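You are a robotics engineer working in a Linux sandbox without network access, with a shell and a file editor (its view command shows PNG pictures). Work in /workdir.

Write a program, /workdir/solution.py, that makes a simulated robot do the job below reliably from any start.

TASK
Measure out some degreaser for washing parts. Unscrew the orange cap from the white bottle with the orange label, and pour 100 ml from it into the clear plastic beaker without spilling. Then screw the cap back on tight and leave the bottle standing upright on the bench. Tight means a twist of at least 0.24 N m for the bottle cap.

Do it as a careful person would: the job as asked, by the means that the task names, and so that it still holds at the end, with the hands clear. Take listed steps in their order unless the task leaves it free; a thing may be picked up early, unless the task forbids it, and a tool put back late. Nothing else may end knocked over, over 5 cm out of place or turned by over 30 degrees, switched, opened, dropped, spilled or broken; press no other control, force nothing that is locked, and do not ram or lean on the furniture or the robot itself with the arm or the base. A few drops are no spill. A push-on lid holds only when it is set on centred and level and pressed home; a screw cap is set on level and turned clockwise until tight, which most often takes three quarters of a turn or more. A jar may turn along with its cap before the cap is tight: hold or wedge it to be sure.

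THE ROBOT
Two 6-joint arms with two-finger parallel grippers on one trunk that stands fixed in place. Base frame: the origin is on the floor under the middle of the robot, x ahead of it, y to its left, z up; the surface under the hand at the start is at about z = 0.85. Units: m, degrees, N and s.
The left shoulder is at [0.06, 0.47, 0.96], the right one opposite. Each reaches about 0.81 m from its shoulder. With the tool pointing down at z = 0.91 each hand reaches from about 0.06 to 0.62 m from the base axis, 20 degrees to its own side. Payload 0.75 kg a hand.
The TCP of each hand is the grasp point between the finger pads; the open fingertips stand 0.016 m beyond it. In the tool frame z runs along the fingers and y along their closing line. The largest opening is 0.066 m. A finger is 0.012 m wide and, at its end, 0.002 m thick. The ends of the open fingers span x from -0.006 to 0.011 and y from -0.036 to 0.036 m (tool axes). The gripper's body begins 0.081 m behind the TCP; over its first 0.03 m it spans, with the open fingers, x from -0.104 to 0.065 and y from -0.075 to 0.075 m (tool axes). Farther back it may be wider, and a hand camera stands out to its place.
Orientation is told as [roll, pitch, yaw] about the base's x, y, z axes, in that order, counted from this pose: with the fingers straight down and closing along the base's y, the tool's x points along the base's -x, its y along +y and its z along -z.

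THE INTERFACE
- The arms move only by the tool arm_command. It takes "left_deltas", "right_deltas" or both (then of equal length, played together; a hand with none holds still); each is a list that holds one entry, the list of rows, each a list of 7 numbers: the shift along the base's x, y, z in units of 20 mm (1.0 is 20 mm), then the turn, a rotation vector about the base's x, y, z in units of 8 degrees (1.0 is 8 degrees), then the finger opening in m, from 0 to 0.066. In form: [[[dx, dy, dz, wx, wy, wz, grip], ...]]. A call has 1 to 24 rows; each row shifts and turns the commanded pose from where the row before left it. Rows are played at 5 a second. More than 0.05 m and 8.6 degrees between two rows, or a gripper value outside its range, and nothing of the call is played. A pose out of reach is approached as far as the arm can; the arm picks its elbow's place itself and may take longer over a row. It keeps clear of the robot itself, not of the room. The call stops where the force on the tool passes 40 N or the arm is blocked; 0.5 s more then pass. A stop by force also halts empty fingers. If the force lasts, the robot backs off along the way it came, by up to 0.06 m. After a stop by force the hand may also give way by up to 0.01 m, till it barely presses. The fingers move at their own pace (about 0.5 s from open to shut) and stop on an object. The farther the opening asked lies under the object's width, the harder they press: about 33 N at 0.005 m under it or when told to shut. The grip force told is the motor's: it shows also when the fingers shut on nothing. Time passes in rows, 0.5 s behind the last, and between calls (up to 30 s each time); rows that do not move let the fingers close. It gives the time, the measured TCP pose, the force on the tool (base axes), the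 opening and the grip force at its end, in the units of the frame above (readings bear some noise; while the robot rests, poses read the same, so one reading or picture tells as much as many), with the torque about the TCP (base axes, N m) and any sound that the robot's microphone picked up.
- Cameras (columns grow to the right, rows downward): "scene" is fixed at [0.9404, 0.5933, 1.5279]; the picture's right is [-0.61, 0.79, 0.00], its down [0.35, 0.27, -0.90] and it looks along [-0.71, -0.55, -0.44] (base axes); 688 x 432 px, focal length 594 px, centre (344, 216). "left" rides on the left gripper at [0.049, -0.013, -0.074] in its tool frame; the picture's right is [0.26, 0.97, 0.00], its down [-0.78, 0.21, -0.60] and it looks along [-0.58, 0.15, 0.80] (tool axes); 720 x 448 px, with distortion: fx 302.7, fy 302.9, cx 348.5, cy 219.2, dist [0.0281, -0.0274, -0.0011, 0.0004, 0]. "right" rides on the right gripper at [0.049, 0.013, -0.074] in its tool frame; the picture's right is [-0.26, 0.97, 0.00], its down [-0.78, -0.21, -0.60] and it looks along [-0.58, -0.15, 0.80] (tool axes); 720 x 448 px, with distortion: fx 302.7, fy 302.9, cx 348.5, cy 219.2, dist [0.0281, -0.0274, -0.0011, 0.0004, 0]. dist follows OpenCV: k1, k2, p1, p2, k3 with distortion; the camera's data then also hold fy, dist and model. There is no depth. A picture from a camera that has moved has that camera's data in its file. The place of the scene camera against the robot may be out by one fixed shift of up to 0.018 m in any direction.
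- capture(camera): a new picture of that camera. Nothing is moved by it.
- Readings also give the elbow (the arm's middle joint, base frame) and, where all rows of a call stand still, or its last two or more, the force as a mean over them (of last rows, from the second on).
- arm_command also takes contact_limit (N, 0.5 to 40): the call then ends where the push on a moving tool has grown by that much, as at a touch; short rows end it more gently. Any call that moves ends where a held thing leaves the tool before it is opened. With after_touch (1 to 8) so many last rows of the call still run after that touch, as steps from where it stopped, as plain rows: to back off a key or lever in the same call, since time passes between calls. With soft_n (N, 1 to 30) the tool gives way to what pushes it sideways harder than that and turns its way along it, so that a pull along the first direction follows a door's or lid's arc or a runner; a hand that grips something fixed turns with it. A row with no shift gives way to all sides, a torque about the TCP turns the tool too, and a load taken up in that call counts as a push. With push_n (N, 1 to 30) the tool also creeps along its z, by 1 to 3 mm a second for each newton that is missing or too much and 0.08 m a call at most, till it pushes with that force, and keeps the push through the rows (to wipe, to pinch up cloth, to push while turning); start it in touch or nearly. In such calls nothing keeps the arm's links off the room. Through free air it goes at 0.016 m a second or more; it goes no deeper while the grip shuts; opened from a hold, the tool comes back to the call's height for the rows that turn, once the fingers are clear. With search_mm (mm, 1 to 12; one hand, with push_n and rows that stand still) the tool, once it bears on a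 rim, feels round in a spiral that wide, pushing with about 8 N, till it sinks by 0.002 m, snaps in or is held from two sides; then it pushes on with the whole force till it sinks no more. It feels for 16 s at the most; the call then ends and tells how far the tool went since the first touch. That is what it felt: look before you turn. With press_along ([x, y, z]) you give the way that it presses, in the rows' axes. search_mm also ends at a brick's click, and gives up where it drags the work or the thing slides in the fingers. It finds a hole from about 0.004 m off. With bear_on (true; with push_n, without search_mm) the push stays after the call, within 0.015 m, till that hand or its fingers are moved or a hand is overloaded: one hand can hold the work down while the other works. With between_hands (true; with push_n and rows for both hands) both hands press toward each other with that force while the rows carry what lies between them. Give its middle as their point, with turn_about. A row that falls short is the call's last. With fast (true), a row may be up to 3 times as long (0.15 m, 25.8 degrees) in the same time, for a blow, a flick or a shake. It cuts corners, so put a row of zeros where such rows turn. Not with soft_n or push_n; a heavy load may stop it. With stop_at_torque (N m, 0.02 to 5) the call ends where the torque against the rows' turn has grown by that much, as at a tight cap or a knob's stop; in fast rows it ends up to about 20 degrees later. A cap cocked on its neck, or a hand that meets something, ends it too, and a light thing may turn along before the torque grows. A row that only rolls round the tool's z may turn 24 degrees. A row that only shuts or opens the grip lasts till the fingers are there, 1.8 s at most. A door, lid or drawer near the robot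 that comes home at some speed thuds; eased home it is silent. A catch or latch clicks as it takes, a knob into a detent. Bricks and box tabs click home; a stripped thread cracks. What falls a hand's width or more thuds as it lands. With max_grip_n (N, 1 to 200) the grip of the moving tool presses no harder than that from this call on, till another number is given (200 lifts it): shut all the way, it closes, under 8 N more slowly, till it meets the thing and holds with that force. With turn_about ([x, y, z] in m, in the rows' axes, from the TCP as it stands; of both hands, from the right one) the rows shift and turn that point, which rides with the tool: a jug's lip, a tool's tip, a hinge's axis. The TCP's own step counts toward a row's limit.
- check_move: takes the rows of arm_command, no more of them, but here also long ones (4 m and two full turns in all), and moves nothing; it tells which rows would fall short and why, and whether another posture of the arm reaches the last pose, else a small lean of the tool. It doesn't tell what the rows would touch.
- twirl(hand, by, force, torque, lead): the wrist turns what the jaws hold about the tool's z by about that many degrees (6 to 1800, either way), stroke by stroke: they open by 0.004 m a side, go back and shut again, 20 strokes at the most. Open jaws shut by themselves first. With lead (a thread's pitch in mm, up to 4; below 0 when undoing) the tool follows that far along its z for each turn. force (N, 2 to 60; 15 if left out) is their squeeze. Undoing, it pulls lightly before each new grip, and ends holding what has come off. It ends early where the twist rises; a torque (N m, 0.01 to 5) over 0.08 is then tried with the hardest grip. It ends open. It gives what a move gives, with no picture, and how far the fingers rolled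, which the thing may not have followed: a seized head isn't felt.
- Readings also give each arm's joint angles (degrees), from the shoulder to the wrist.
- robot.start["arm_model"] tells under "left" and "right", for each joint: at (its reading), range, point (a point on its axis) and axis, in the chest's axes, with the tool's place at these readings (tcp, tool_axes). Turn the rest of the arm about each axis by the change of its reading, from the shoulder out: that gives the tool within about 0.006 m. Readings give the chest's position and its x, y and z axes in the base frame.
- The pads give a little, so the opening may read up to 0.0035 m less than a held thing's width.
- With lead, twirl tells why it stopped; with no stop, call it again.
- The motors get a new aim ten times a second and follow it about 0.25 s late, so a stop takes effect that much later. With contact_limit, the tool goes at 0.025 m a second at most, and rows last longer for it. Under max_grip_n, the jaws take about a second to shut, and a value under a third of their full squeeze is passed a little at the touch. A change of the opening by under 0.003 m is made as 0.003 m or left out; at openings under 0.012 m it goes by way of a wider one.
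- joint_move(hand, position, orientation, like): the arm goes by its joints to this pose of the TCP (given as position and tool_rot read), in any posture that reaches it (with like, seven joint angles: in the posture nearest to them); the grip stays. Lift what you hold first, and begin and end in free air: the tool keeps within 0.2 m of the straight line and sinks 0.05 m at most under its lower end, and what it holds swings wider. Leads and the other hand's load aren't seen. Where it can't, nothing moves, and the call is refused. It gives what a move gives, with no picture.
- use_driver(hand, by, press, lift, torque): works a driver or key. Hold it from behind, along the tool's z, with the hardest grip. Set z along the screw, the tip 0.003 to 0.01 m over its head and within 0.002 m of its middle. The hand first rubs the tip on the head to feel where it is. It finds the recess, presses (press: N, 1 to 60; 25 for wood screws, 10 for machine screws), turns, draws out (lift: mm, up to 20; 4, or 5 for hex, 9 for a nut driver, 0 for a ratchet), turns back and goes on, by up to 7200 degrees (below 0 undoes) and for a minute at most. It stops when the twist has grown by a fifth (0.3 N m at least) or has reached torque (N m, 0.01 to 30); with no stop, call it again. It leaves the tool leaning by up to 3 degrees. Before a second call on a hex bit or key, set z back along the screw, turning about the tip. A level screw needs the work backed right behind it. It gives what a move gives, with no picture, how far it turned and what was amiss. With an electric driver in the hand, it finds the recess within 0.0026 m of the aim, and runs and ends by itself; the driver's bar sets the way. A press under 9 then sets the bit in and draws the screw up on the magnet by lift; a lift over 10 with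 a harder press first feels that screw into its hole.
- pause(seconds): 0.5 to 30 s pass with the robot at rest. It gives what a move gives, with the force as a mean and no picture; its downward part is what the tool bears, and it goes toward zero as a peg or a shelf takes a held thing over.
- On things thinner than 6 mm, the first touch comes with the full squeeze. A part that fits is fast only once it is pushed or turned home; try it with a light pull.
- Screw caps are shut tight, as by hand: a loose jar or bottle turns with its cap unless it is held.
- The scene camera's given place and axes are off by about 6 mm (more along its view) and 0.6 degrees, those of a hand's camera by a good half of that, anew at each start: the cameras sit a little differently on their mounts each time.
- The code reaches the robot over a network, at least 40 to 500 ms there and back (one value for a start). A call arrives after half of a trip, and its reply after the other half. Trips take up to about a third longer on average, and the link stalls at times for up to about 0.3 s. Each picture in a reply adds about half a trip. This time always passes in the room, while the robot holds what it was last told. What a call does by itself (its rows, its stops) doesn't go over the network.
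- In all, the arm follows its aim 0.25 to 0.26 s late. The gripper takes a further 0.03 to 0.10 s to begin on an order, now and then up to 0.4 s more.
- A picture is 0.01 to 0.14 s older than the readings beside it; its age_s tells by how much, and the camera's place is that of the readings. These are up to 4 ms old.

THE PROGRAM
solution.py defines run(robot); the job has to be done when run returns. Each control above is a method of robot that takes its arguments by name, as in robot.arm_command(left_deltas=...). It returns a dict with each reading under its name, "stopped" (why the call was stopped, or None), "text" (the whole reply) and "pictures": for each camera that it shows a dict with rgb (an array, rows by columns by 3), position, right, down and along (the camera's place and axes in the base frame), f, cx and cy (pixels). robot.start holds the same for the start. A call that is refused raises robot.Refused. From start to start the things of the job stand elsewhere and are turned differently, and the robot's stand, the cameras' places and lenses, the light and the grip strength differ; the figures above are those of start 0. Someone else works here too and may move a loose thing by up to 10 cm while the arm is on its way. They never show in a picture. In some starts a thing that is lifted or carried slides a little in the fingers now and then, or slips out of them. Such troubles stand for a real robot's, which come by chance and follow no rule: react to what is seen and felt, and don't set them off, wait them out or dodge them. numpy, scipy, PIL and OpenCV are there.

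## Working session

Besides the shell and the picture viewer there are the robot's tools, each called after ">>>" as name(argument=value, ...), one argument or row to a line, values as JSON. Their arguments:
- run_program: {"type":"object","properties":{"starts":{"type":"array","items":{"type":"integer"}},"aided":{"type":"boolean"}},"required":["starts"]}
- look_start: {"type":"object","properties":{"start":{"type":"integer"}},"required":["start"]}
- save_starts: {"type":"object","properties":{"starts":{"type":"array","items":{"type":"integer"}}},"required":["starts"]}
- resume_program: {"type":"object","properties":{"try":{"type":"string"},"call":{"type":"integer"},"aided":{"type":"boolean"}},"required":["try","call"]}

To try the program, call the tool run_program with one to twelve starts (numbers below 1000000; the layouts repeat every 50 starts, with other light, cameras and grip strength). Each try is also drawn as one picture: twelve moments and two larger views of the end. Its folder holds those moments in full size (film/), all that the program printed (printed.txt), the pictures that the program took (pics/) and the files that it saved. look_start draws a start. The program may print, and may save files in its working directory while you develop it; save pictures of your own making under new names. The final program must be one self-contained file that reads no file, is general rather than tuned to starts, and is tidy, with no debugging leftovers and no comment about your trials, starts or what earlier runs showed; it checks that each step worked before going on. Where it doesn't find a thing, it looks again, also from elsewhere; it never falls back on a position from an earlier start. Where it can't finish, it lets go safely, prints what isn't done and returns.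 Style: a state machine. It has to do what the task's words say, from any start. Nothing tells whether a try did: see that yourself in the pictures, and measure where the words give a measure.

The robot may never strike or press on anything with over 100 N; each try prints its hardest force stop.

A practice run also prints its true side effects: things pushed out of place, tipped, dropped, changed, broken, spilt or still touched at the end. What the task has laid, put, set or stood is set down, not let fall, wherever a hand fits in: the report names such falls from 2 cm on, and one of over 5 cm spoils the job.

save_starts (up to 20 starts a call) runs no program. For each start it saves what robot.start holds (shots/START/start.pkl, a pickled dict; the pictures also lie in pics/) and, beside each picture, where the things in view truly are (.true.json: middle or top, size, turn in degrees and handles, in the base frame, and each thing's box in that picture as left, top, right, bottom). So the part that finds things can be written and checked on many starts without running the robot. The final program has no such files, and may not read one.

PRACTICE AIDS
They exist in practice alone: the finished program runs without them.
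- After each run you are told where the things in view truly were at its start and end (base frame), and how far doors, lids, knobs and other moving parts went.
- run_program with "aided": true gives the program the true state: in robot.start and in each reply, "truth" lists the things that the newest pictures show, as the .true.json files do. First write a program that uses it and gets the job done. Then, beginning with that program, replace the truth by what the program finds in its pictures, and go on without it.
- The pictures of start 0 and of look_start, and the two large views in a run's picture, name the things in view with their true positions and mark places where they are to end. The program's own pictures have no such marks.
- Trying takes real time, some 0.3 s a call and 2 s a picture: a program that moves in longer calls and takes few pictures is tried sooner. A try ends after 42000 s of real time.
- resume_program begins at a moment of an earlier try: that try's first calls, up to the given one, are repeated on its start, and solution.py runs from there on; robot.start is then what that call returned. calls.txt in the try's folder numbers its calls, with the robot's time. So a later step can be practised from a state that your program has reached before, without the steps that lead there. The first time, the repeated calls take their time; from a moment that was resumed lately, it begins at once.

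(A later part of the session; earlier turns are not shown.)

```bash
cd /workdir && cat src/c_find.py src/d_level.py
```

```text
# ---------------------------------------------------------------- finding the things

def body(view, pose, top):
    points, normal, cue = outline(view, pose, BODY, any_edge, 140, [top])
    keep = points[:, 2] < BODY[-1][0] - 0.002
    return points[keep], normal[keep], cue


def from_below(view, pose):
    return (view.eye - pose.at(BODY[-1][0])) @ pose.axis < 0


def closed_bottle(view, pose):
    top = RING[:1] + CAP
    return [outline(view, pose, top, orange_edge, 56, [BODY] if from_below(view, pose) else []),
            body(view, pose, top)]


def open_bottle(view, pose):
    if from_below(view, pose):
        return [outline(view, pose, RING, orange_edge, 48, [BODY, NECK]), body(view, pose, RING + NECK[1:])]
    return [outline(view, pose, RING, orange_edge, 48, [NECK]), body(view, pose, RING + NECK[1:]),
            hoop(view, pose, MOUTH, BORE, dark_inside, 32)]


def loose_cap(view, pose):
    return [outline(view, pose, CAP, orange_edge, 72)]


def beaker(view, pose):
    return [hoop(view, pose, RIM, RIM_RADIUS, white_line, 72), outline(view, pose, BEAKER, dim_inside, 128, [BEAKER_TOP])]


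def orange_spots(view):
    """Places of what could be the cap, judged by colour and size."""
    spots = []
    for level in (0.085, 0.13, 0.18):
        mask = cv2.morphologyEx((view.orange > level).astype(np.uint8), cv2.MORPH_OPEN, np.ones((3, 3)))
        for edge in cv2.findContours(mask, cv2.RETR_EXTERNAL, cv2.CHAIN_APPROX_NONE)[0]:
            if cv2.contourArea(edge) > 60:
                rays = view.rays(edge[:, 0].astype(float))
                middle = unit(rays.max(0) + rays.min(0))
                spot = view.eye + middle * 0.0195 / np.linalg.norm(np.cross(rays, middle), axis=1).max()
                if all(norm(spot - other) > 0.06 * norm(spot - view.eye) for other in spots):
                    spots.append(spot)
    return spots


def whiteness(view, pose):
    """The share of the bottle's shoulder, on the camera's side, that looks white."""
    points = pose.place(np.vstack([circle(0.140, 0.028, 24), circle(0.148, 0.024, 24)]))
    outward = points - pose.at(0.144)
    uv = view.project(points[outward @ (view.eye - pose.at(0.144)) > 0])
    colours = sample(view.smooth, uv[view.shows(uv)]) if view.shows(uv).sum() > 5 else np.zeros((1, 3))
    return float(np.mean((colours.min(1) > 0.62 * colours.max(1)) & (colours.max(1) > 60)))


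def find_bottle(view):
    """The pose of the capped bottle standing in view, or None."""
    best, found = 0.0, None
    for spot in orange_spots(view):
        distance, rise = norm(spot - view.eye), BENCH + CAP_MIDDLE - spot[2]
        if abs(rise) > 0.03 + 0.15 * distance:
            continue
        if not view.on_hand:
            spot = spot + (spot - view.eye) * rise / (spot - view.eye)[2]
        if not in_work_area(spot):
            continue
        prior, rise = Pose([spot[0], spot[1], BENCH]), view.doubt * (distance + 0.25)
        pose = fit(view, Pose(spot - CAP_MIDDLE * UP), lambda p: closed_bottle(view, p)[:1], CAP_MIDDLE,
                   (7, 4, 2), 0.3, rise, prior=prior)
        if support(view, pose, closed_bottle(view, pose)[:1]) < 0.3:
            continue
        if view.on_hand:
            pose = best_of(view, closed_bottle(view, pose)[1:], leaned(pose, CAP_MIDDLE, 12, 1.5))[0]
        pose = fit(view, pose, lambda p: closed_bottle(view, p), CAP_MIDDLE,
                   (6, 4, 3, 2) if view.on_hand else (4, 3, 2), 0.3, rise, 8 if view.on_hand else 0.5, prior)
        contours = closed_bottle(view, pose)
        cap, white = (support(view, pose, [c]) for c in contours)
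        merit = cap + white + whiteness(view, pose)
        if len(contours[0][0]) >= 28 and cap > 0.65 and white > 0.4 and merit > max(best, 2.15):
            best, found = merit, pose
    return found


def in_work_area(point):
    return 0.18 < point[0] < 0.72 and -0.45 < point[1] < 0.40


def find_beaker(view, near=None):
    """The pose of the beaker, by its white rim; None if it isn't in view."""
    ridges = np.clip((blur(view.pale, 0.8) - blur(view.pale, 2.5)) / 0.15, -0.5, 1) * (1 - view.hidden)
    ridges = blur(ridges, 0.8)
    spans = ((0.2, 0.7), (-0.42, 0.25)) if near is None else [(c - 0.13, c + 0.13) for c in near[:2]]
    heights = np.arange(-0.03, 0.031, 0.01) if view.on_hand else [0.0]
    grid = np.stack(np.meshgrid(*(np.arange(a, b, 0.003) for a, b in spans), BENCH + np.array(heights)), -1).reshape(-1, 3)
    grid = grid[view.shows(view.project(grid + RIM * UP), 0)]
    if not len(grid):
        return None
    score = 0
    for point in circle(RIM, RIM_RADIUS, 28):
        score = score + sample(ridges, view.project(grid + point))
    best, found = 0.0, None
    for _ in range(5):
        pose = prior = Pose(grid[score.argmax()])
        score[np.linalg.norm(grid - pose.p, axis=1) < 0.02] = -np.inf
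        rise = view.doubt * norm(pose.p - view.eye)
        pose = fit(view, pose, lambda p: beaker(view, p)[:1], RIM, (5, 3, 2), 0.05, rise, 4 if view.on_hand else 0.5, prior)
        rim = beaker(view, pose)[:1]
        inner, outer = ([hoop(view, pose, RIM, RIM_RADIUS * k, white_line, 72)] for k in (0.8, 1.2))
        merit = support(view, pose, rim) - 0.5 * (support(view, pose, inner) + support(view, pose, outer))
        if len(rim[0][0]) >= 30 and merit > best:
            best, found = merit, pose
    return found if best > (0.6 if view.on_hand else 0.4) else None


def refind(view, guess, contours_of, pivot, slide=0.012, lean=6.0):
    """The pose of a thing that is known to lie about at 'guess', and the support of each contour."""
    pose = best_of(view, contours_of(view, guess), slid(view, guess, pivot, slide))[0]
    pose = fit(view, pose, lambda p: contours_of(view, p), pivot, (6, 4), slide, slide, lean, guess)
    pose = best_of(view, contours_of(view, pose), leaned(pose, pivot, lean, 1.0))[0]
    pose = fit(view, pose, lambda p: contours_of(view, p), pivot, (4, 3, 2, 2), slide, slide, lean, guess)
    return pose, [support(view, pose, [contour]) for contour in contours_of(view, pose)]


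def track_bottle(view, guess):
    """The capped bottle, looked for first where it is thought to be and then all over the picture."""
    if view.shows(view.project(guess.at(CAP_MIDDLE))):
        pose, (cap, white) = refind(view, guess, closed_bottle, CAP_MIDDLE, 0.015)
        if cap > 0.8 and white > 0.6:
            return pose
    return find_bottle(view)


def track_beaker(view, guess):
    """The beaker, looked for first where it is thought to be and then round about."""
    for search in (lambda: guess, lambda: find_beaker(view, guess.p), lambda: find_beaker(view)):
        start = search()
        if start:
            pose, (rim, wall) = refind(view, start, beaker, RIM, 0.008)
            if rim > 0.6 and wall > 0.4:
                return pose
    return None


def finger_edges(view, tool):
    """The edges of the open fingers' ends, as the hand's own camera sees them."""
    contours = []
    for side in (1, -1):
        outer, inner = np.array([[0.0055, side * 0.0352, 0.0224], [-0.0055, side * 0.0352, 0.0224]])
        lines = (outer + np.outer(np.linspace(0.002, 0.030, 24), [0.221, side * 0.374, -1]),
                 outer + np.outer(np.linspace(0.15, 0.85, 8), inner - outer),
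                 inner + np.outer(np.linspace(0.003, 0.035, 24), [-0.196, 0, -1]))
        middle = view.project(tool.place([0, side * 0.042, -0.01]))
        for points in lines:
            uv = view.project(tool.place(points))
            contours.append((points, normals(uv, np.gradient(uv, axis=0), middle)))
    return [(*map(np.vstack, zip(*contours)), dark_inside)]


def camera_error(view, tool):
    """How far a hand's camera sits from its given place (tool axes), and how well the picture bears that out."""
    steps = np.arange(-0.010, 0.0101, 0.001)
    trials = [tool.shifted(tool.R @ [x, y, z]) for x in steps for y in steps for z in (-0.005, 0, 0.005)]
    seen = best_of(view, finger_edges(view, tool), trials)[0]
    seen = fit(view, seen, lambda p: finger_edges(view, p), 0, (8, 5, 3, 2), 0.005, 0.005, prior=tool)
    return -tool.inverse.place(seen.p), support(view, seen, finger_edges(view, seen))


# ---------------------------------------------------------------- reading the level

LEVELS = np.arange(-0.004, 0.042, 0.00025)
POOL_RADIUS, POOL_FLOOR, ML_PER_METRE = 0.040, 0.001, 5100.0


def wall_tint(view, pose):
    """How blue the picture is along the beaker's far wall, a row for each of LEVELS; nan where it is hidden."""
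    around = np.radians(bearing(pose.inverse.place(view.eye)) + np.arange(130, 231))
    points = np.stack(np.broadcast_arrays(POOL_RADIUS * np.cos(around), POOL_RADIUS * np.sin(around), LEVELS[:, None]), -1)
    uv = view.project(pose.place(points))
    colours = np.log(sample(view.smooth, uv) + 15)
    return np.where(view.shows(uv), colours[..., 2] - colours[..., 0], np.nan)


def volume_of(tint):
    """The liquid is bluer than the bench behind it: its level lies where the tint falls. A film reads as nothing."""
    tint = tint[:, np.isfinite(tint).all(0)]
    if tint.shape[1] < 30:
        raise Setback("the level is not in view")
    fall = -gaussian_filter1d(np.median(tint, 1), 4, order=1, mode="nearest") * (LEVELS > POOL_FLOOR + 0.003)
    if fall.max() < 0.003:
        return 0.0
    weight = np.maximum(fall - 0.6 * fall.max(), 0) * (abs(LEVELS - LEVELS[fall.argmax()]) < 0.003)
    return float(np.average(LEVELS, weights=weight) - POOL_FLOOR) * ML_PER_METRE
```

```bash
cd /workdir && cat src/e_arms.py src/f_plan.py
```

```text
# ---------------------------------------------------------------- arms

SHOULDER = {"left": np.array([0.06, 0.47, 0.96]), "right": np.array([0.06, -0.47, 0.96])}
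UPPER_ARM, FOREARM, HAND, ELBOW_SET = 0.3059, 0.300, 0.200, 11.31
JOINT_LIMITS = np.array([(-175, 175), (-104, 70), (-90, 90), (22, 178), (-175, 175), (-105, 126), (-175, 175)])
WRIST_BEND = {"left": 1, "right": -1}
DOWN = np.diag([-1.0, 1.0, -1.0])
OPEN = 0.066


def pointing(azimuth, pitch, roll=0.0):
    """Tool axes with the fingers toward 'azimuth', 'pitch' below level, rolled about their own line."""
    return turn(azimuth * UP) @ turn([0, pitch - 90, 0]) @ DOWN @ turn(roll * UP)


def told(axes):
    """Tool axes as the robot tells them: roll, pitch and yaw."""
    m = axes @ DOWN
    yaw = bearing(m[:, 0])
    m = turn(-yaw * UP) @ m
    return [bearing([m[1, 1], -m[1, 2]]), bearing([m[0, 0], -m[2, 0]]), yaw]


def joints_for(side, pose):
    """The joint angles at a tool pose, in the posture that this arm works in; None if out of reach."""
    wrist = pose.at(-HAND) - SHOULDER[side]
    cosine = (wrist @ wrist - UPPER_ARM ** 2 - FOREARM ** 2) / (2 * UPPER_ARM * FOREARM)
    if abs(cosine) > 1:
        return None
    elbow = math.acos(cosine)
    upper = angle(wrist, UP) - math.degrees(math.atan2(FOREARM * math.sin(elbow), UPPER_ARM + FOREARM * cosine))
    forearm = turn(bearing(wrist) * UP) @ turn([0, upper + math.degrees(elbow), 0])
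    hand = forearm.T @ pose.R
    twist, bend, roll = bearing(hand[:, 2]), angle(hand[:, 2], UP), bearing(hand[2] * [-1, 1, 0])
    if WRIST_BEND[side] < 0:
        twist, bend, roll = twist + 180, -bend, roll + 180
    mirror = -WRIST_BEND[side]
    angles = [mirror * bearing(wrist), upper - ELBOW_SET, 0, math.degrees(elbow) + ELBOW_SET, mirror * twist, bend, mirror * roll]
    return (np.array(angles) + 180) % 360 - 180


def room(side, pose):
    """Degrees left at a tool pose to the nearest joint limit, or to a straight wrist, where the arm sticks."""
    angles = joints_for(side, pose)
    if angles is None:
        return -90.0
    return min((angles - JOINT_LIMITS[:, 0]).min(), (JOINT_LIMITS[:, 1] - angles).min(),
               abs(angles[5]) - 6, 110 - abs(angles[4]))


def between(a, b, count):
    """Poses along the straight way from a to b."""
    spin = turn_of(b.R @ a.R.T)
    return [Pose(a.p + t * (b.p - a.p), turn(t * spin) @ a.R) for t in np.linspace(0, 1, count)]


class Arm:
    """One arm. Its soft joints leave the tool off its aim, so goals are reached by the readings."""

    def __init__(self, rig, side):
        self.rig, self.side = rig, side
        self.aim = self.pose
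        self.opening = OPEN if self.read("grip_force") < 5 else 0.0
        self.camera_error, self.camera_known = np.zeros(3), 0.5

    def read(self, name):
        return self.rig.readings[f"{self.side}_{name}"]

    @property
    def pose(self):
        return Pose(self.read("position"), Rotation.from_euler("xyz", self.read("tool_rot"), degrees=True).as_matrix() @ DOWN)

    @property
    def width(self):
        return self.read("gripper_width")

    @property
    def wrist(self):
        return self.read("joint angles")[6]

    @property
    def twist(self):
        """The torque against a clockwise roll."""
        return -float(np.dot(self.read("ft_torque"), self.pose.axis))

    def holds(self, widths):
        return self.opening == 0 and widths[0] < self.width < widths[1]

    def look(self, settle=0.5):
        """A picture of this hand's camera, whose true place is taken from where it sees the open fingers."""
        if settle:
            self.rig.call("pause", seconds=settle)
        picture, tool = self.rig.picture(self.side), self.pose
        if self.camera_known < 0.85 and self.opening == OPEN and self.width > OPEN - 0.0005:
            error, known = camera_error(View(picture), tool)
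            if known > self.camera_known:
                self.camera_error, self.camera_known = error, known
        return View({**picture, "position": picture["position"] + tool.R @ self.camera_error}, tool, self.width)

    def follow(self, steps, **options):
        """Shifts and turns the aim by a (shift, spin) for each row. False if the arm was stopped or fell short."""
        rows = [[float(x) for x in (*np.divide(shift, 0.02), *np.divide(spin, 8), self.opening)] for shift, spin in steps]
        for done in range(0, len(rows), 24):
            reply = self.rig.call("arm_command", **{f"{self.side}_deltas": [rows[done:done + 24]]}, **options)
            if reply["stopped"] or "out of reach" in reply["text"]:
                self.aim = self.pose
                return False
        for shift, spin in steps:
            self.aim = self.aim.turned(turn(spin)).shifted(shift)
        return True

    def play(self, shift, spin, count, **options):
        return self.follow([(np.divide(shift, count), np.divide(spin, count))] * count, **options)

    def nudge(self, shift, spin=(0.0, 0.0, 0.0), pace=0.01, **options):
        """Moves the aim by 'pace' a row at most."""
        count = math.ceil(max(norm(shift) / pace, norm(spin) / min(8.0, 400 * pace), 1))
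        return self.play(shift, spin, count, **options)

    def go(self, goal, pace=0.02, within=0.004, tries=4):
        """Goes straight to a pose in free air, till the readings lie within so much of it."""
        for _ in range(tries):
            shift, spin = goal.p - self.pose.p, turn_of(goal.R @ self.pose.R.T)
            if norm(shift) < within and norm(spin) < 400 * within:
                break
            if not self.nudge(shift, spin, pace):
                raise Setback(f"the {self.side} arm was stopped on its way")

    def rise(self, height):
        """Goes straight up. The aim has to lead by some centimetres before the shoulder's friction gives."""
        goal = self.pose.p[2] + height
        while self.pose.p[2] < goal - 0.003:
            lead = self.aim.p[2] - self.pose.p[2]
            if lead > 0.075 or not self.nudge(np.clip(goal - self.pose.p[2], 0.006, 0.02) * UP, pace=0.005):
                raise Setback(f"the {self.side} hand does not rise")

    def flex(self, shift):
        """The step that moves the tool sideways by the wrist alone, whose light joints follow finer than the arm's."""
        lever = HAND * self.aim.axis
        spin = np.degrees(np.cross(lever, shift)) / HAND ** 2
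        return np.cross(np.radians(spin), lever), spin

    def steer(self, shift):
        """Moves the tool a little sideways, till the readings have gone that far or something holds it."""
        goal, asked = self.pose.p + shift, np.zeros(3)
        for _ in range(6):
            step = self.flex(goal - self.pose.p)
            if norm(step[0]) < 0.0005 or norm(asked) > norm(shift) + 0.002:
                break
            self.follow([step])
            asked += step[0]

    def wiggle(self, advance, width, count=24):
        """Moves along the tool's z and meanwhile to and fro, in ever other directions."""
        phase = np.linspace(0, np.pi, count + 1)[:, None]
        places = width * np.sin(phase * count / 3) * (np.cos(phase) * self.aim.R[:, 0] + np.sin(phase) * self.aim.R[:, 1])
        steps = [self.flex(step) for step in np.diff(places, axis=0)]
        return self.follow([(shift + self.aim.axis * advance / count, spin) for shift, spin in steps])

    def roll(self, degrees, advance=0.0, rate=20.0, **options):
        """Turns the wrist alone about the tool's z and moves along it."""
        return self.play(advance * self.aim.axis, degrees * self.aim.axis, math.ceil(abs(degrees) / rate), **options)

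    def swing_to(self, goal):
        """Goes by the joints, which also gets the wrist into its working posture."""
        self.rig.call("joint_move", hand=self.side, position=goal.p.tolist(), orientation=told(goal.R),
                      like=joints_for(self.side, goal).tolist())
        self.aim = goal

    def grip(self, opening):
        self.opening = opening
        self.play(np.zeros(3), np.zeros(3), 3)


class Rig:
    """The robot with its latest readings."""

    def __init__(self, robot):
        self.robot, self.readings = robot, dict(robot.start)
        self.left, self.right = Arm(self, "left"), Arm(self, "right")

    def call(self, name, **arguments):
        try:
            reply = getattr(self.robot, name)(**arguments)
        except self.robot.Refused as refusal:
            raise Setback(f"{name} was refused: {refusal}") from None
        self.readings.update(reply)
        return reply

    @property
    def time(self):
        return self.readings["time_s"]

    def picture(self, camera):
        return self.call("capture", camera=camera)["pictures"][camera]

    def scene(self):
        return View(self.picture("scene"))


# ---------------------------------------------------------------- planning

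GRIP_HEIGHT = 0.104
NEAREST_STAND = 0.385
LEFT_REACH, LIFTING_REACH = 0.455, 0.70
POUR_GAP, STREAM_THROW = 0.028, 0.012
GAZE_RAY = (-0.18, 0.32, 1.0)
CAMERA = np.array([0.0486, -0.0129, -0.0741])
PARK = Pose([0.30, 0.45, 1.17], pointing(0, 80, -90))


def block(xs, ys, zs):
    return np.stack(np.meshgrid(*(np.linspace(a, b, math.ceil((b - a) / 0.02) + 1) for a, b in (xs, ys, zs))), -1).reshape(-1, 3)


HAND_SHAPE = np.vstack([finger(1, OPEN), finger(-1, OPEN), finger(1, OPEN) * [1, 0.8, 0.75], finger(-1, OPEN) * [1, 0.8, 0.75],
                        block((-0.036, 0.036), (-0.075, 0.075), (-0.111, -0.07)),
                        block((-0.104, 0.065), (-0.035, 0.035), (-0.111, -0.07)),
                        block((-0.04, 0.04), (-0.045, 0.045), (-0.25, -0.111))])


def gap_to(beaker_at, points):
    """The least distance from some points to the beaker."""
    beside = np.linalg.norm(points[:, :2] - beaker_at[:2], axis=1) - RIM_RADIUS
    return float(np.hypot(np.maximum(beside, 0), np.maximum(points[:, 2] - BENCH - RIM, 0)).min())


def side_grip(place, azimuth, height=GRIP_HEIGHT, back=0.0):
    """The right tool's pose, level, at a bottle that stands at 'place'."""
    return Pose([place[0], place[1], BENCH + height] - back * heading(azimuth), pointing(azimuth, 0))


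def berth(place, beaker_at):
    """(cost, azimuth) of the best way for the right hand to hold a bottle at 'place'; None if there is none."""
    straight = bearing(place - SHOULDER["right"])
    options = []
    for azimuth in straight + np.arange(-60, 41, 4):
        poses = [side_grip(place, azimuth, *at) for at in ((GRIP_HEIGHT, 0), (0.175, 0), (0.175, 0.08))]
        gap = gap_to(beaker_at, poses[0].place(HAND_SHAPE))
        ease = min(room("right", pose) for pose in poses)
        if gap > 0.008 and ease > 4 and poses[2].at(-HAND)[0] > 0.10:
            options.append((abs(azimuth - straight + 8) / 40 + 80 * max(0.04 - gap, 0) + max(14 - ease, 0) / 8, azimuth))
    return min(options, default=None)


def stand_for(bottle_at, beaker_at, to_room, to_left):
    """(place, azimuth) where both hands can work on the bottle, clear of the beaker and of the bench's edge.

    Places are as the right arm reads them; the shifts take them to the room's and to the left arm's.
    """
    xs = np.arange(min(bottle_at[0], NEAREST_STAND - to_room[0]), 0.47, 0.012)
    options = []
    for x, y in [bottle_at[:2]] + [(x, y) for x in xs for y in np.arange(0.08, 0.25, 0.012)]:
        place = np.array([x, y, BENCH])
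        stretch = norm((place + to_left - SHOULDER["left"])[:2]) - LEFT_REACH
        way = berth(place, beaker_at) if -0.06 < stretch < 0.02 or not options and stretch < 0 else None
        if way and norm((place - beaker_at)[:2]) > 0.12:
            distance = norm((place - bottle_at)[:2])
            strain = 80 * max(stretch, 0) + 40 * max(norm((place - SHOULDER["right"])[:2]) - LIFTING_REACH, 0)
            options.append((way[0] + 8 * distance + (distance > 0) + strain, len(options), place, way[1]))
    if not options:
        raise Setback("no place is free where both hands reach the bottle")
    return min(options)[2:]


def holding(bottle, azimuth, held):
    """The right tool's pose that puts the held bottle at some pose."""
    axes = pointing(azimuth, 0)
    axes = swing(axes @ held.axis, bottle.axis) @ axes
    return Pose(bottle.p - axes @ held.p, axes)


def gazing(eye, point, ray, up):
    """The left tool's pose with its camera at 'eye', 'point' along 'ray' and upward toward 'up' (tool axes)."""
    def frame(ahead, above):
        side = unit(np.cross(ahead, above))
        return np.c_[unit(ahead), side, np.cross(unit(ahead), side)]

    axes = frame(np.subtract(point, eye), UP) @ frame(ray, up).T
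    return Pose(eye - axes @ CAMERA, axes)


def spout(rim, azimuth, tilt, up=UP):
    """Where the bottle's mouth belongs at some tilt: over the beaker, with the bottle clear of all that is as high."""
    tilt = math.radians(tilt)
    height = POUR_GAP + MOUTH * max(math.cos(tilt), 0) + BODY_RADIUS * math.sin(tilt)
    return rim + height * up - STREAM_THROW * heading(azimuth + 90)


def tipped(mouth, azimuth, tilt, held):
    """The right tool's pose with the bottle tilted to the left and its mouth at some place."""
    axes = pointing(azimuth, 0, -tilt)
    return Pose(mouth - axes @ held.at(MOUTH), axes)


def pour_way(rim, held):
    """The best azimuth of the right hand for pouring."""
    straight = bearing(rim - SHOULDER["right"])

    def merit(azimuth):
        poses = [tipped(spout(rim, azimuth, tilt), azimuth, tilt, held) for tilt in (0, 50, 75, 100)]
        behind = max(0.14 - min(pose.at(-HAND)[0] for pose in poses), 0)
        return min(min(room("right", pose) for pose in poses), 20) - abs(azimuth - straight + 25) / 6 - 200 * behind

    return max(straight + np.arange(-70, 11, 4), key=merit)


def lookout(point, nearest, elevation):
    """The left tool's pose for watching the beaker past the cap in its fingers."""
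    straight, options = bearing(SHOULDER["left"] - point), []
    for distance in np.arange(nearest, 0.52, 0.01):
        for azimuth in straight + np.arange(-30, 31, 10):
            sight = math.cos(math.radians(elevation)) * heading(azimuth) + math.sin(math.radians(elevation)) * UP
            pose = gazing(point + distance * sight, point, GAZE_RAY, (0, 1, 0))
            ease = min(room("left", pose), room("left", pose.shifted(0.04 * UP)), 20)
            options.append((150 * distance + abs(azimuth - straight) / 10 - ease + 200 * max(0.26 - pose.p[0], 0), len(options), pose))
    return min(options)[2]
```

```bash
cd /workdir && cat src/g_job.py
```

```text
# ---------------------------------------------------------------- the job

WRIST_END, CAP_GRIP = 165, 0.002
BOTTLE_WIDTHS, CAP_WIDTHS = (0.056, 0.0655), (0.026, 0.037)
SAFE_TILT, LAST_TILT, PULSE, STOP_LAG = 58.0, 112.0, 5.0, 1.8
TIGHT, FIRM = 0.29, 0.37
WATCH_RAY = (-0.25, 0.05, 1.0)
WATCHES = (((0.26, 0.34, 1.26), (0.45, 0.03, 0.93)), ((0.30, 0.20, 1.28), (0.45, -0.20, 0.90)),
           ((0.28, 0.40, 1.30), (0.45, 0.18, 0.93)), ((0.38, 0.28, 1.22), (0.42, -0.08, 0.90)))


class Job:
    """The state machine. Each state is a method that checks its own work and returns the next state.

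    Each arm reads the same spot differently. Places are kept as the right arm reads them.
    """

    def __init__(self, robot):
        self.rig = Rig(robot)
        self.left, self.right = self.rig.left, self.rig.right
        self.bottle = None            # the standing bottle
        self.beaker_at = None
        self.to_room = np.zeros(3)    # from the right arm's places to the scene camera's
        self.to_left = None           # from the right arm's places to the left arm's
        self.azimuth = None           # from where the right hand holds the bottle
        self.held = None              # the bottle in the right tool's frame
        self.cap = None               # the cap in the left tool's frame, told as the bottle that it would close
        self.rim = None               # the middle of the beaker's rim, while the bottle is over it
        self.tilt = 0.0
        self.beaker = None            # the beaker as the left camera last saw it
        self.dry = 0.0                # the tint of the empty beaker's wall
        self.volume, self.flow = 0.0, 0.0
        self.opened = self.dosed = False
        self.turned = 0.0             # how far the cap has been screwed on

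    # ------------------------------------------------------------ looking

    def watch(self, number=0):
        """Takes the left hand up and out of the way, to where it overlooks the bench."""
        eye, point = WATCHES[number]
        goal = gazing(np.array(eye), point, WATCH_RAY, (-1, 0, 0))
        if norm(goal.p - self.left.pose.p) > 0.03:
            self.left.swing_to(goal)

    def views(self):
        """Pictures to search in, from ever more places."""
        yield self.rig.scene()
        for number in range(len(WATCHES)):
            self.watch(number)
            yield self.left.look()
            if number % 2:
                yield self.rig.scene()

    def survey(self):
        self.watch()
        bottle = beaker = None
        for view in self.views():
            bottle, beaker = bottle or find_bottle(view), beaker or find_beaker(view)
            if bottle and beaker:
                self.bottle = Pose([*(bottle.at(CAP_MIDDLE) - self.to_room)[:2], BENCH])
                self.beaker_at = beaker.at(RIM) - self.to_room
                self.watch()
                return self.approach
        raise Setback("the bottle is not to be seen" if bottle is None else "the beaker is not to be seen")

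    def check_beaker(self):
        """Looks where the beaker stands now, measured from the bottle. If it is hidden, it is taken to have stayed."""
        for look in (self.rig.scene, self.left.look):
            view = look()
            bottle, beaker = find_bottle(view), find_beaker(view, self.beaker_at)
            shift = self.to_room
            if bottle and norm((bottle.at(CAP_MIDDLE) - self.bottle.at(CAP_MIDDLE))[:2]) < 0.06:
                shift = (bottle.at(CAP_MIDDLE) - self.bottle.at(CAP_MIDDLE)) * [1, 1, 0]
            if not view.on_hand:
                self.beaker_at, self.to_room = self.beaker_at + self.to_room - shift, shift
            if beaker:
                self.beaker_at = beaker.at(RIM) - shift
                return

    # ------------------------------------------------------------ taking the bottle

    def hover(self, azimuth, height, back, within):
        """Brings the right hand to a place by the bottle and looks. Returns how far the cap was from where it was thought."""
        cap = self.bottle.at(CAP_MIDDLE)
        goal = side_grip(cap, azimuth, cap[2] - BENCH - CAP_MIDDLE + height, back)
        self.right.go(goal.turned(swing(UP, self.bottle.axis)), 0.02 if back else 0.01, within, 6)
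        seen = track_bottle(self.right.look(), self.bottle)
        if seen is None:
            raise Setback("the right hand does not see the bottle")
        self.bottle = seen if back < 0.1 else Pose(seen.at(CAP_MIDDLE) - CAP_MIDDLE * UP)
        return norm(seen.at(CAP_MIDDLE) - cap)

    def approach(self):
        if self.right.read("joint angles")[5] > 0:
            self.right.swing_to(Pose([0.42, -0.27, 1.11], pointing(28, 0)))
        straight = bearing(self.bottle.p - SHOULDER["right"]) - 8
        self.right.go(side_grip(self.bottle.p, straight, 0.245, 0.2), 0.04, 0.02)
        self.hover(straight, 0.18, 0.2, 0.008)
        return self.straddle if self.hover(self.choose_way(), 0.175, 0.08, 0.004) < 0.025 else self.approach

    def choose_way(self):
        self.check_beaker()
        way = berth(self.bottle.p, self.beaker_at)
        if way is None:
            raise Setback("the right hand has no way to the bottle")
        return way[1]

    def straddle(self):
        """The bottle is as wide as the open fingers, so they go round its neck and slide down over the shoulder."""
        self.azimuth = self.choose_way()
        if self.hover(self.azimuth, 0.175, 0.08, 0.004) > 0.012:
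            return self.approach
        self.hover(self.azimuth, 0.170, 0.0, 0.003)
        for _ in range(3):
            if self.hover(self.azimuth, 0.150, 0.0, 0.0015) < 0.002:
                break
        return self.grasp

    def grasp(self):
        start, neck = self.right.pose, self.bottle.at(0.150)
        for drop in (0.023, 0.150 - GRIP_HEIGHT):
            self.right.go(Pose(neck - drop * UP, start.R), 0.005, 0.003, 3)
        self.right.grip(0.0)
        self.held = Pose([GRIP_HEIGHT, 0, 0], turn([0, -90, 0]))
        self.check_hold()
        self.bottle = self.right.pose @ self.held
        return self.bring

    def check_hold(self):
        """Sees whether and how the bottle lies in the right hand."""
        if not self.right.holds(BOTTLE_WIDTHS):
            raise Setback("the bottle is not in the right hand")
        view = self.right.look()
        seen, (top, white) = refind(view, view.tool @ self.held, open_bottle if self.opened else closed_bottle, 0.15)
        if white > 0.4:
            self.held = view.tool.inverse @ seen

    def clearance(self, tool):
        """How far the right hand and the bottle in it would be from the beaker."""
        return gap_to(self.beaker_at, tool.place(np.vstack([HAND_SHAPE, self.held.place(surface(BODY))])))

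    def lift(self):
        """Takes the bottle off the bench. Far out the shoulder is too weak for that, so the bottle is slid in first."""
        arm, height = self.right, self.right.pose.p[2]
        for _ in range(7):
            outward = (arm.pose.p - SHOULDER["right"]) * [1, 1, 0]
            while norm(outward) < LIFTING_REACH + 0.025 and arm.aim.p[2] - arm.pose.p[2] < 0.06:
                if not arm.nudge(0.012 * UP, pace=0.006):
                    break
                if arm.pose.p[2] > height + 0.008:
                    return
            ways = [-0.018 * heading(bearing(outward) + off) for off in (0, -25, 25, -50, 50)]
            ways = [way for way in ways if self.clearance(arm.pose.shifted(way)) > 0.01]
            if not ways:
                break
            arm.nudge((arm.pose.p[2] + 0.035 - arm.aim.p[2]) * UP)
            arm.nudge(ways[0], pace=0.004)
        raise Setback("the right arm does not lift the bottle")

    def bring(self):
        """Stands the bottle where the left hand reaches its cap from above."""
        self.check_beaker()
        to_left = self.to_room if self.to_left is None else self.to_left
        place, azimuth = stand_for(self.bottle.p, self.beaker_at, self.to_room, to_left)
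        shift = (place - self.bottle.p) * [1, 1, 0]
        if norm(shift) > 0.005:
            self.lift()
            self.bottle = self.bottle.turned(turn((azimuth - self.azimuth) * UP)).shifted(shift)
            self.azimuth = azimuth
            start, goal = self.right.pose, holding(self.bottle.shifted(0.02 * UP), azimuth, self.held)
            if min(map(self.clearance, between(start, goal, 8))) < 0.012:
                goal = goal.shifted(0.09 * UP)
                self.right.go(start.shifted(0.10 * UP), 0.01, 0.008)
            self.right.go(goal, 0.015, 0.008)
            self.set_down()
        return self.centre

    def set_down(self):
        """Lowers the bottle at its stand till the bench bears it, and lets it settle upright."""
        self.check_hold()
        goal = holding(self.bottle, self.azimuth, self.held)
        self.right.go(goal.shifted(0.014 * UP), 0.008, 0.005)
        heights = [self.right.pose.p[2]]
        while len(heights) < 3 or heights[-3] - heights[-1] > 0.002 or self.right.aim.p[2] > heights[-1] + 0.012:
            if len(heights) > 25:
                raise Setback("the bottle does not come down on the bench")
            self.right.nudge(-0.005 * UP, pace=0.005)
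            heights.append(self.right.pose.p[2])
        self.right.grip(OPEN)
        self.right.grip(0.0)
        self.check_hold()
        self.bottle = self.right.pose @ self.held

    # ------------------------------------------------------------ taking the cap off

    def in_line(self, bottle, height):
        """The left tool's pose on the bottle's axis at some height, rolled as it is now."""
        now = self.left.pose
        return Pose(bottle.at(height), swing(now.axis, -bottle.axis) @ now.R)

    def sight_cap(self, guess):
        seen = track_bottle(self.left.look(), guess)
        if seen is None:
            raise Setback("the left hand does not see the cap")
        return seen

    def centre(self):
        """Brings the open left hand over the cap."""
        place = np.r_[(self.bottle.p + (self.to_room if self.to_left is None else self.to_left))[:2], BENCH]
        above = place + (CAP_TOP + 0.075) * UP - 0.02 * heading(bearing(place - SHOULDER["left"]))
        self.left.go(Pose(above, pointing(bearing(place - SHOULDER["left"]), 82)), 0.03, 0.01)
        seen = self.sight_cap(Pose(place))
        known, self.to_left = self.to_left is not None, seen.at(CAP_TOP) - CAP_TOP * UP - self.bottle.p
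        if not known and room("left", self.in_line(seen, CAP_TOP + 0.04)) < 12:
            return self.bring
        self.left.go(self.in_line(seen, CAP_TOP + 0.04), 0.015, 0.004)
        return self.unscrew

    def take_cap(self, wrist):
        """Shuts the left hand on the cap, along the bottle's axis and with the wrist at some angle."""
        self.left.roll(self.left.wrist - wrist)
        seen = self.sight_cap(Pose(self.bottle.p + self.to_left))
        if self.left.pose.p[2] > seen.at(CAP_TOP + 0.025)[2]:
            self.left.go(self.in_line(seen, CAP_TOP + 0.022), 0.01, 0.002)
            seen = self.sight_cap(seen)
        for _ in range(4):
            goal = self.in_line(seen, CAP_TOP + CAP_GRIP)
            if norm(goal.p - self.left.pose.p) < 0.0012 and angle(goal.axis, self.left.pose.axis) < 0.8:
                break
            self.left.go(goal, 0.006, 0.0008, 6)
            seen = self.sight_cap(seen)
        self.cap = self.left.pose.inverse @ seen
        self.left.grip(0.0)
        if not self.left.holds(CAP_WIDTHS):
            raise Setback("the left hand missed the cap")

    def unscrew(self):
        """Turns the cap as far as the wrist goes and lifts it. If the bottle rises too, the cap needs another turn."""
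        self.take_cap(-WRIST_END)
        self.left.roll(-2 * WRIST_END, -0.0025, 15)
        start, bottle_height = self.left.pose, self.right.pose.p[2]
        for _ in range(7):
            self.left.nudge(-0.008 * start.axis, pace=0.004)
            if self.right.pose.p[2] > bottle_height + 0.004 or not self.left.holds(CAP_WIDTHS):
                break
            if self.left.pose.p[2] > start.p[2] + 0.02:
                self.opened = True
                self.sight_mouth(start @ self.cap, 0.008)
                return self.carry
        self.left.go(start, 0.005, 0.002)
        self.left.grip(OPEN)
        self.cap = None
        return self.unscrew

    def past_cap(self, settle=0.5):
        """A picture of the left camera, with the cap in the fingers masked out."""
        view = self.left.look(settle)
        if not self.left.holds(CAP_WIDTHS):
            raise Setback("the cap is not in the left hand")
        fingers, view.hidden = view.hidden, np.zeros_like(view.hidden)
        cap, (sure,) = refind(view, view.tool @ self.cap, loose_cap, CAP_MIDDLE, 0.003, 1.0)
        if sure > 0.5:
            self.cap = view.tool.inverse @ cap
        view.hidden = fingers
        view.hide(cap.place(surface(CAP)), 2)
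        return view

    def sight_mouth(self, guess, slide):
        seen, (ring, white, *_) = refind(self.past_cap(), guess, open_bottle, MOUTH, slide, 4)
        if ring < 0.5 or white < 0.4:
            raise Setback("the left hand does not see the open bottle")
        return seen

    # ------------------------------------------------------------ pouring

    def over_beaker(self, tilt, rise=0.0):
        return tipped(spout(self.rim, self.azimuth, tilt) + rise * UP, self.azimuth, tilt, self.held)

    def carry(self):
        """Takes the open bottle upright to a place over the beaker."""
        self.left.go(self.left.pose.shifted(0.04 * UP), 0.015, 0.015)
        self.left.swing_to(PARK)
        self.check_beaker()
        self.rim = np.array([*self.beaker_at[:2], self.bottle.p[2] + RIM])
        self.lift()
        self.azimuth, start = pour_way(self.rim, self.held), self.right.pose
        goal = self.over_beaker(0, 0.03)
        inward = -0.03 * unit(start.p - SHOULDER["right"])
        self.right.go(Pose([*(start.p + inward)[:2], goal.p[2]], start.R), 0.01, 0.008)
        self.check_hold()
        self.right.go(self.over_beaker(0, 0.03), 0.015, 0.008)
        return self.take_aim

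    def sight_beaker(self, view, still):
        """Finds the beaker anew. If it is farther off than 'still' it has been moved, and the rim's place follows."""
        seen = track_beaker(view, self.beaker)
        if seen is None:
            raise Setback("the left hand does not see the beaker")
        shift, self.beaker = (seen.at(RIM) - self.beaker.at(RIM)) * [1, 1, 0], seen
        if norm(shift) > still:
            self.rim, self.beaker_at, self.dry = self.rim + shift, self.beaker_at + shift, 0.0
        return norm(shift) > still

    def sight_spout(self, view, slide):
        """Measures the rim's place from the bottle's mouth, if the picture shows it."""
        read, level = self.right.pose @ self.held, swing(UP, self.beaker.axis)
        guess = read.turned(level, self.rim).shifted(self.beaker.at(RIM) - self.rim)
        if not view.shows(view.project(guess.at(MOUTH)), 15):
            return False
        seen, (ring, white, *_) = refind(view, guess, open_bottle, MOUTH, slide)
        if ring > 0.7 and white > 0.5:
            self.rim = read.at(MOUTH) - level.T @ (seen.at(MOUTH) - self.beaker.at(RIM))
        return ring > 0.7 and white > 0.5

    def take_aim(self):
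        """Tilts the bottle short of pouring and sets it over the beaker, as one picture shows both."""
        self.beaker = Pose([*(self.beaker_at + self.to_room)[:2], BENCH])
        self.left.swing_to(lookout(self.beaker.at(0.075), 0.37, 36))
        if self.sight_beaker(self.past_cap(), 0.045):
            self.azimuth = pour_way(self.rim, self.held)
            self.right.go(self.over_beaker(self.tilt, 0.03), 0.012, 0.008)
            return self.take_aim
        for tilt in (20, 40, SAFE_TILT):
            if tilt > self.tilt:
                self.tilt = tilt
                self.right.go(self.over_beaker(tilt, 0.025), 0.012, 0.008, 2)
        self.check_hold()
        for slide in (0.06, 0.015):
            view = self.past_cap()
            if self.sight_beaker(view, 0.015):
                return self.take_aim
            if not self.sight_spout(view, slide):
                raise Setback("the left hand does not see the bottle's mouth")
            self.right.go(self.over_beaker(self.tilt), 0.008, 0.004)
        self.left.go(lookout(self.beaker.at(0.035), 0.27, 33), 0.012, 0.006)
        view = self.past_cap()
        if self.sight_beaker(view, 0.03):
            raise Setback("the beaker was moved")
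        if not self.volume:
            self.dry = wall_tint(view, self.beaker)
        return self.pour

    def tip(self, tilt):
        """Rolls the bottle to some tilt and keeps its mouth over the beaker."""
        miss = self.over_beaker(tilt).p - self.right.pose.p
        spin, self.tilt = (self.tilt - tilt) * self.right.aim.axis, tilt
        if not self.right.nudge(miss * (norm(miss) > 0.005), spin, 0.01):
            raise Setback("the right arm was stopped while pouring")

    def gauge(self):
        """Reads the level, and keeps track of the beaker and the bottle's mouth."""
        view = self.past_cap(0)
        if not self.right.holds(BOTTLE_WIDTHS):
            raise Setback("the bottle is not in the right hand")
        if self.sight_beaker(view, 0.012):
            raise Setback("the beaker was moved")
        self.volume = volume_of(wall_tint(view, self.beaker) - self.dry)
        if self.volume < 0.8 * DOSE:
            self.sight_spout(view, 0.012)
        return self.volume

    def pour(self):
        """Tilts on while the level rises too slowly. The stream makes waves, so it is stopped well short of the dose."""
        marks = []
        while self.tilt < LAST_TILT:
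            volume = self.gauge()
            marks = [mark for mark in marks[-4:] if mark[1]] + [(self.rig.time, volume)]
            if len(marks) > 2:
                times, volumes = np.transpose(marks)
                self.flow, volume = np.polyfit(times - self.rig.time, volumes, 1)
            if volume + STOP_LAG * np.clip(self.flow, 2, 7) > DOSE - 10:
                self.right.roll(PULSE, rate=2.5)
                self.tilt -= PULSE
                return self.top_up
            if not volume:
                self.tip(self.tilt + max((90 - self.tilt) / 8, 1.2))
            elif len(marks) > 2 and self.flow < 3:
                self.tip(self.tilt + 0.7)
            else:
                self.rig.call("pause", seconds=0.5)
        raise Setback("the bottle gives no more")

    def top_up(self):
        """Reads the calm level and adds what is missing in short pulses."""
        flow, before, seconds = max(self.flow, 3.5) * 1.3, None, 0.0
        for _ in range(12):
            self.rig.call("pause", seconds=2.0)
            if self.gauge() > DOSE - 2:
                self.dosed = True
                return self.put_back
            if before is not None:
                flow = max((self.volume - before) / seconds, 0.6 * flow, 1.5)
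                if flow < 2:
                    self.tip(self.tilt + 0.6)
                    flow += 1
            rows = int(np.clip(5 * (DOSE - self.volume) / flow - 2, 0, 14))
            before, seconds = self.volume, (rows + 2) / 5
            spins = [-PULSE / 5] * 5 + [0] * rows + [PULSE / 5] * 5
            if not self.right.follow([(np.zeros(3), spin * self.right.aim.axis) for spin in spins]):
                raise Setback("the right arm was stopped while pouring")
        raise Setback("the level does not reach the dose")

    def set_upright(self):
        for tilt in (75, SAFE_TILT, 40, 20, 0):
            if tilt < self.tilt:
                self.right.go(self.over_beaker(tilt, 0.03 * (tilt < 75)), 0.012, 0.01, 2)
                self.tilt = tilt

    def put_back(self):
        """Stands the bottle under the left hand again."""
        self.set_upright()
        self.left.swing_to(PARK)
        self.check_beaker()
        place, self.azimuth = stand_for(self.bottle.p, self.beaker_at, self.to_room, self.to_left)
        self.bottle = self.bottle.shifted((place - self.bottle.p) * [1, 1, 0])
        self.right.go(holding(self.bottle.shifted((RIM + 0.03) * UP), self.azimuth, self.held), 0.015, 0.015, 2)
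        self.set_down()
        self.rim = None
        return self.offer

    # ------------------------------------------------------------ putting the cap on

    def over_mouth(self, bottle, lift):
        """The left tool's pose with the cap in line with the bottle and so far over its seat."""
        cap = self.left.pose @ self.cap
        tool = self.left.pose.turned(swing(cap.axis, bottle.axis), cap.at(CAP_MIDDLE))
        return tool.shifted(bottle.at(CAP_MIDDLE + lift) - cap.at(CAP_MIDDLE))

    def offer(self):
        """Brings the cap over the mouth, with the wrist wound back."""
        guess = Pose(self.bottle.p + self.to_left)
        above = guess.at(CAP_TOP + 0.075) - 0.015 * heading(bearing(guess.p - SHOULDER["left"]))
        self.left.swing_to(Pose(above, pointing(bearing(guess.p - SHOULDER["left"]), 82, -WRIST_END + 15)))
        self.left.roll(self.left.wrist - WRIST_END)
        seen = self.sight_mouth(guess, 0.03)
        self.left.go(self.over_mouth(seen, 0.045), 0.012, 0.004)
        self.to_left = self.sight_mouth(seen, 0.008).at(CAP_TOP) - CAP_TOP * UP - self.bottle.p
        return self.seat

    def seat(self):
        """Lowers the cap with a wiggle till it slips over the neck."""
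        left, seen = self.left, Pose(self.bottle.p + self.to_left)
        for lift in (0.03, 0.022):
            left.go(self.over_mouth(seen, lift), 0.008, 0.002)
            seen = self.sight_mouth(seen, 0.005)
        left.steer(self.over_mouth(seen, 0.022).p - left.pose.p)
        seen = self.sight_mouth(seen, 0.003)
        left.steer(self.over_mouth(seen, 0.022).p - left.pose.p)

        def gap():
            return float((left.pose @ self.cap).at(CAP_MIDDLE)[2] - seen.at(CAP_MIDDLE)[2])

        left.nudge((gap() - 0.013) * left.aim.axis, pace=0.003)
        for _ in range(4):
            left.wiggle(0.005, 0.004)
            if gap() < 0.008:
                left.nudge((gap() + 0.003) * left.aim.axis, pace=0.003)
                self.turned = 0.0
                return self.tighten
        left.go(self.over_mouth(seen, 0.035), 0.008, 0.004)
        return self.seat

    def tighten(self):
        """Screws the cap down till the twist rises, then on in small steps till it is firm or the fingers slip."""
        left, start = self.left, self.left.wrist
        left.roll(40, 0.0004)
        idle = left.twist
        if left.roll(160, 0.0015, 14, stop_at_torque=0.2):
            left.roll(left.wrist + WRIST_END - 12, 0.0008, 2.5, stop_at_torque=0.12)
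        twists = [left.twist - idle]
        while left.wrist > -WRIST_END - 5 and twists[-1] < FIRM and len(twists) < 16:
            left.roll(1.5)
            twists.append(left.twist - idle)
        self.turned += start - left.wrist
        self.twists = [idle] + twists
        if twists[-1] > TIGHT:
            self.opened = False
            return self.let_go
        raise Setback("the cap does not get tight")

    def let_go(self):
        """The open right fingers still rub on the bottle, so the left hand holds it down while they slide off upward."""
        left, right = self.left, self.right
        right.grip(OPEN)
        right.rise(0.038)
        left.grip(OPEN)
        self.held = self.cap = None
        left.go(left.pose.shifted(0.06 * UP), 0.012, 0.01)
        right.rise(0.025)
        right.go(right.pose.shifted(0.03 * UP - 0.1 * right.pose.axis), 0.015, 0.03, 1)
        seen = self.sight_cap(Pose(self.bottle.p + self.to_left))
        left.swing_to(PARK)
        return None
```

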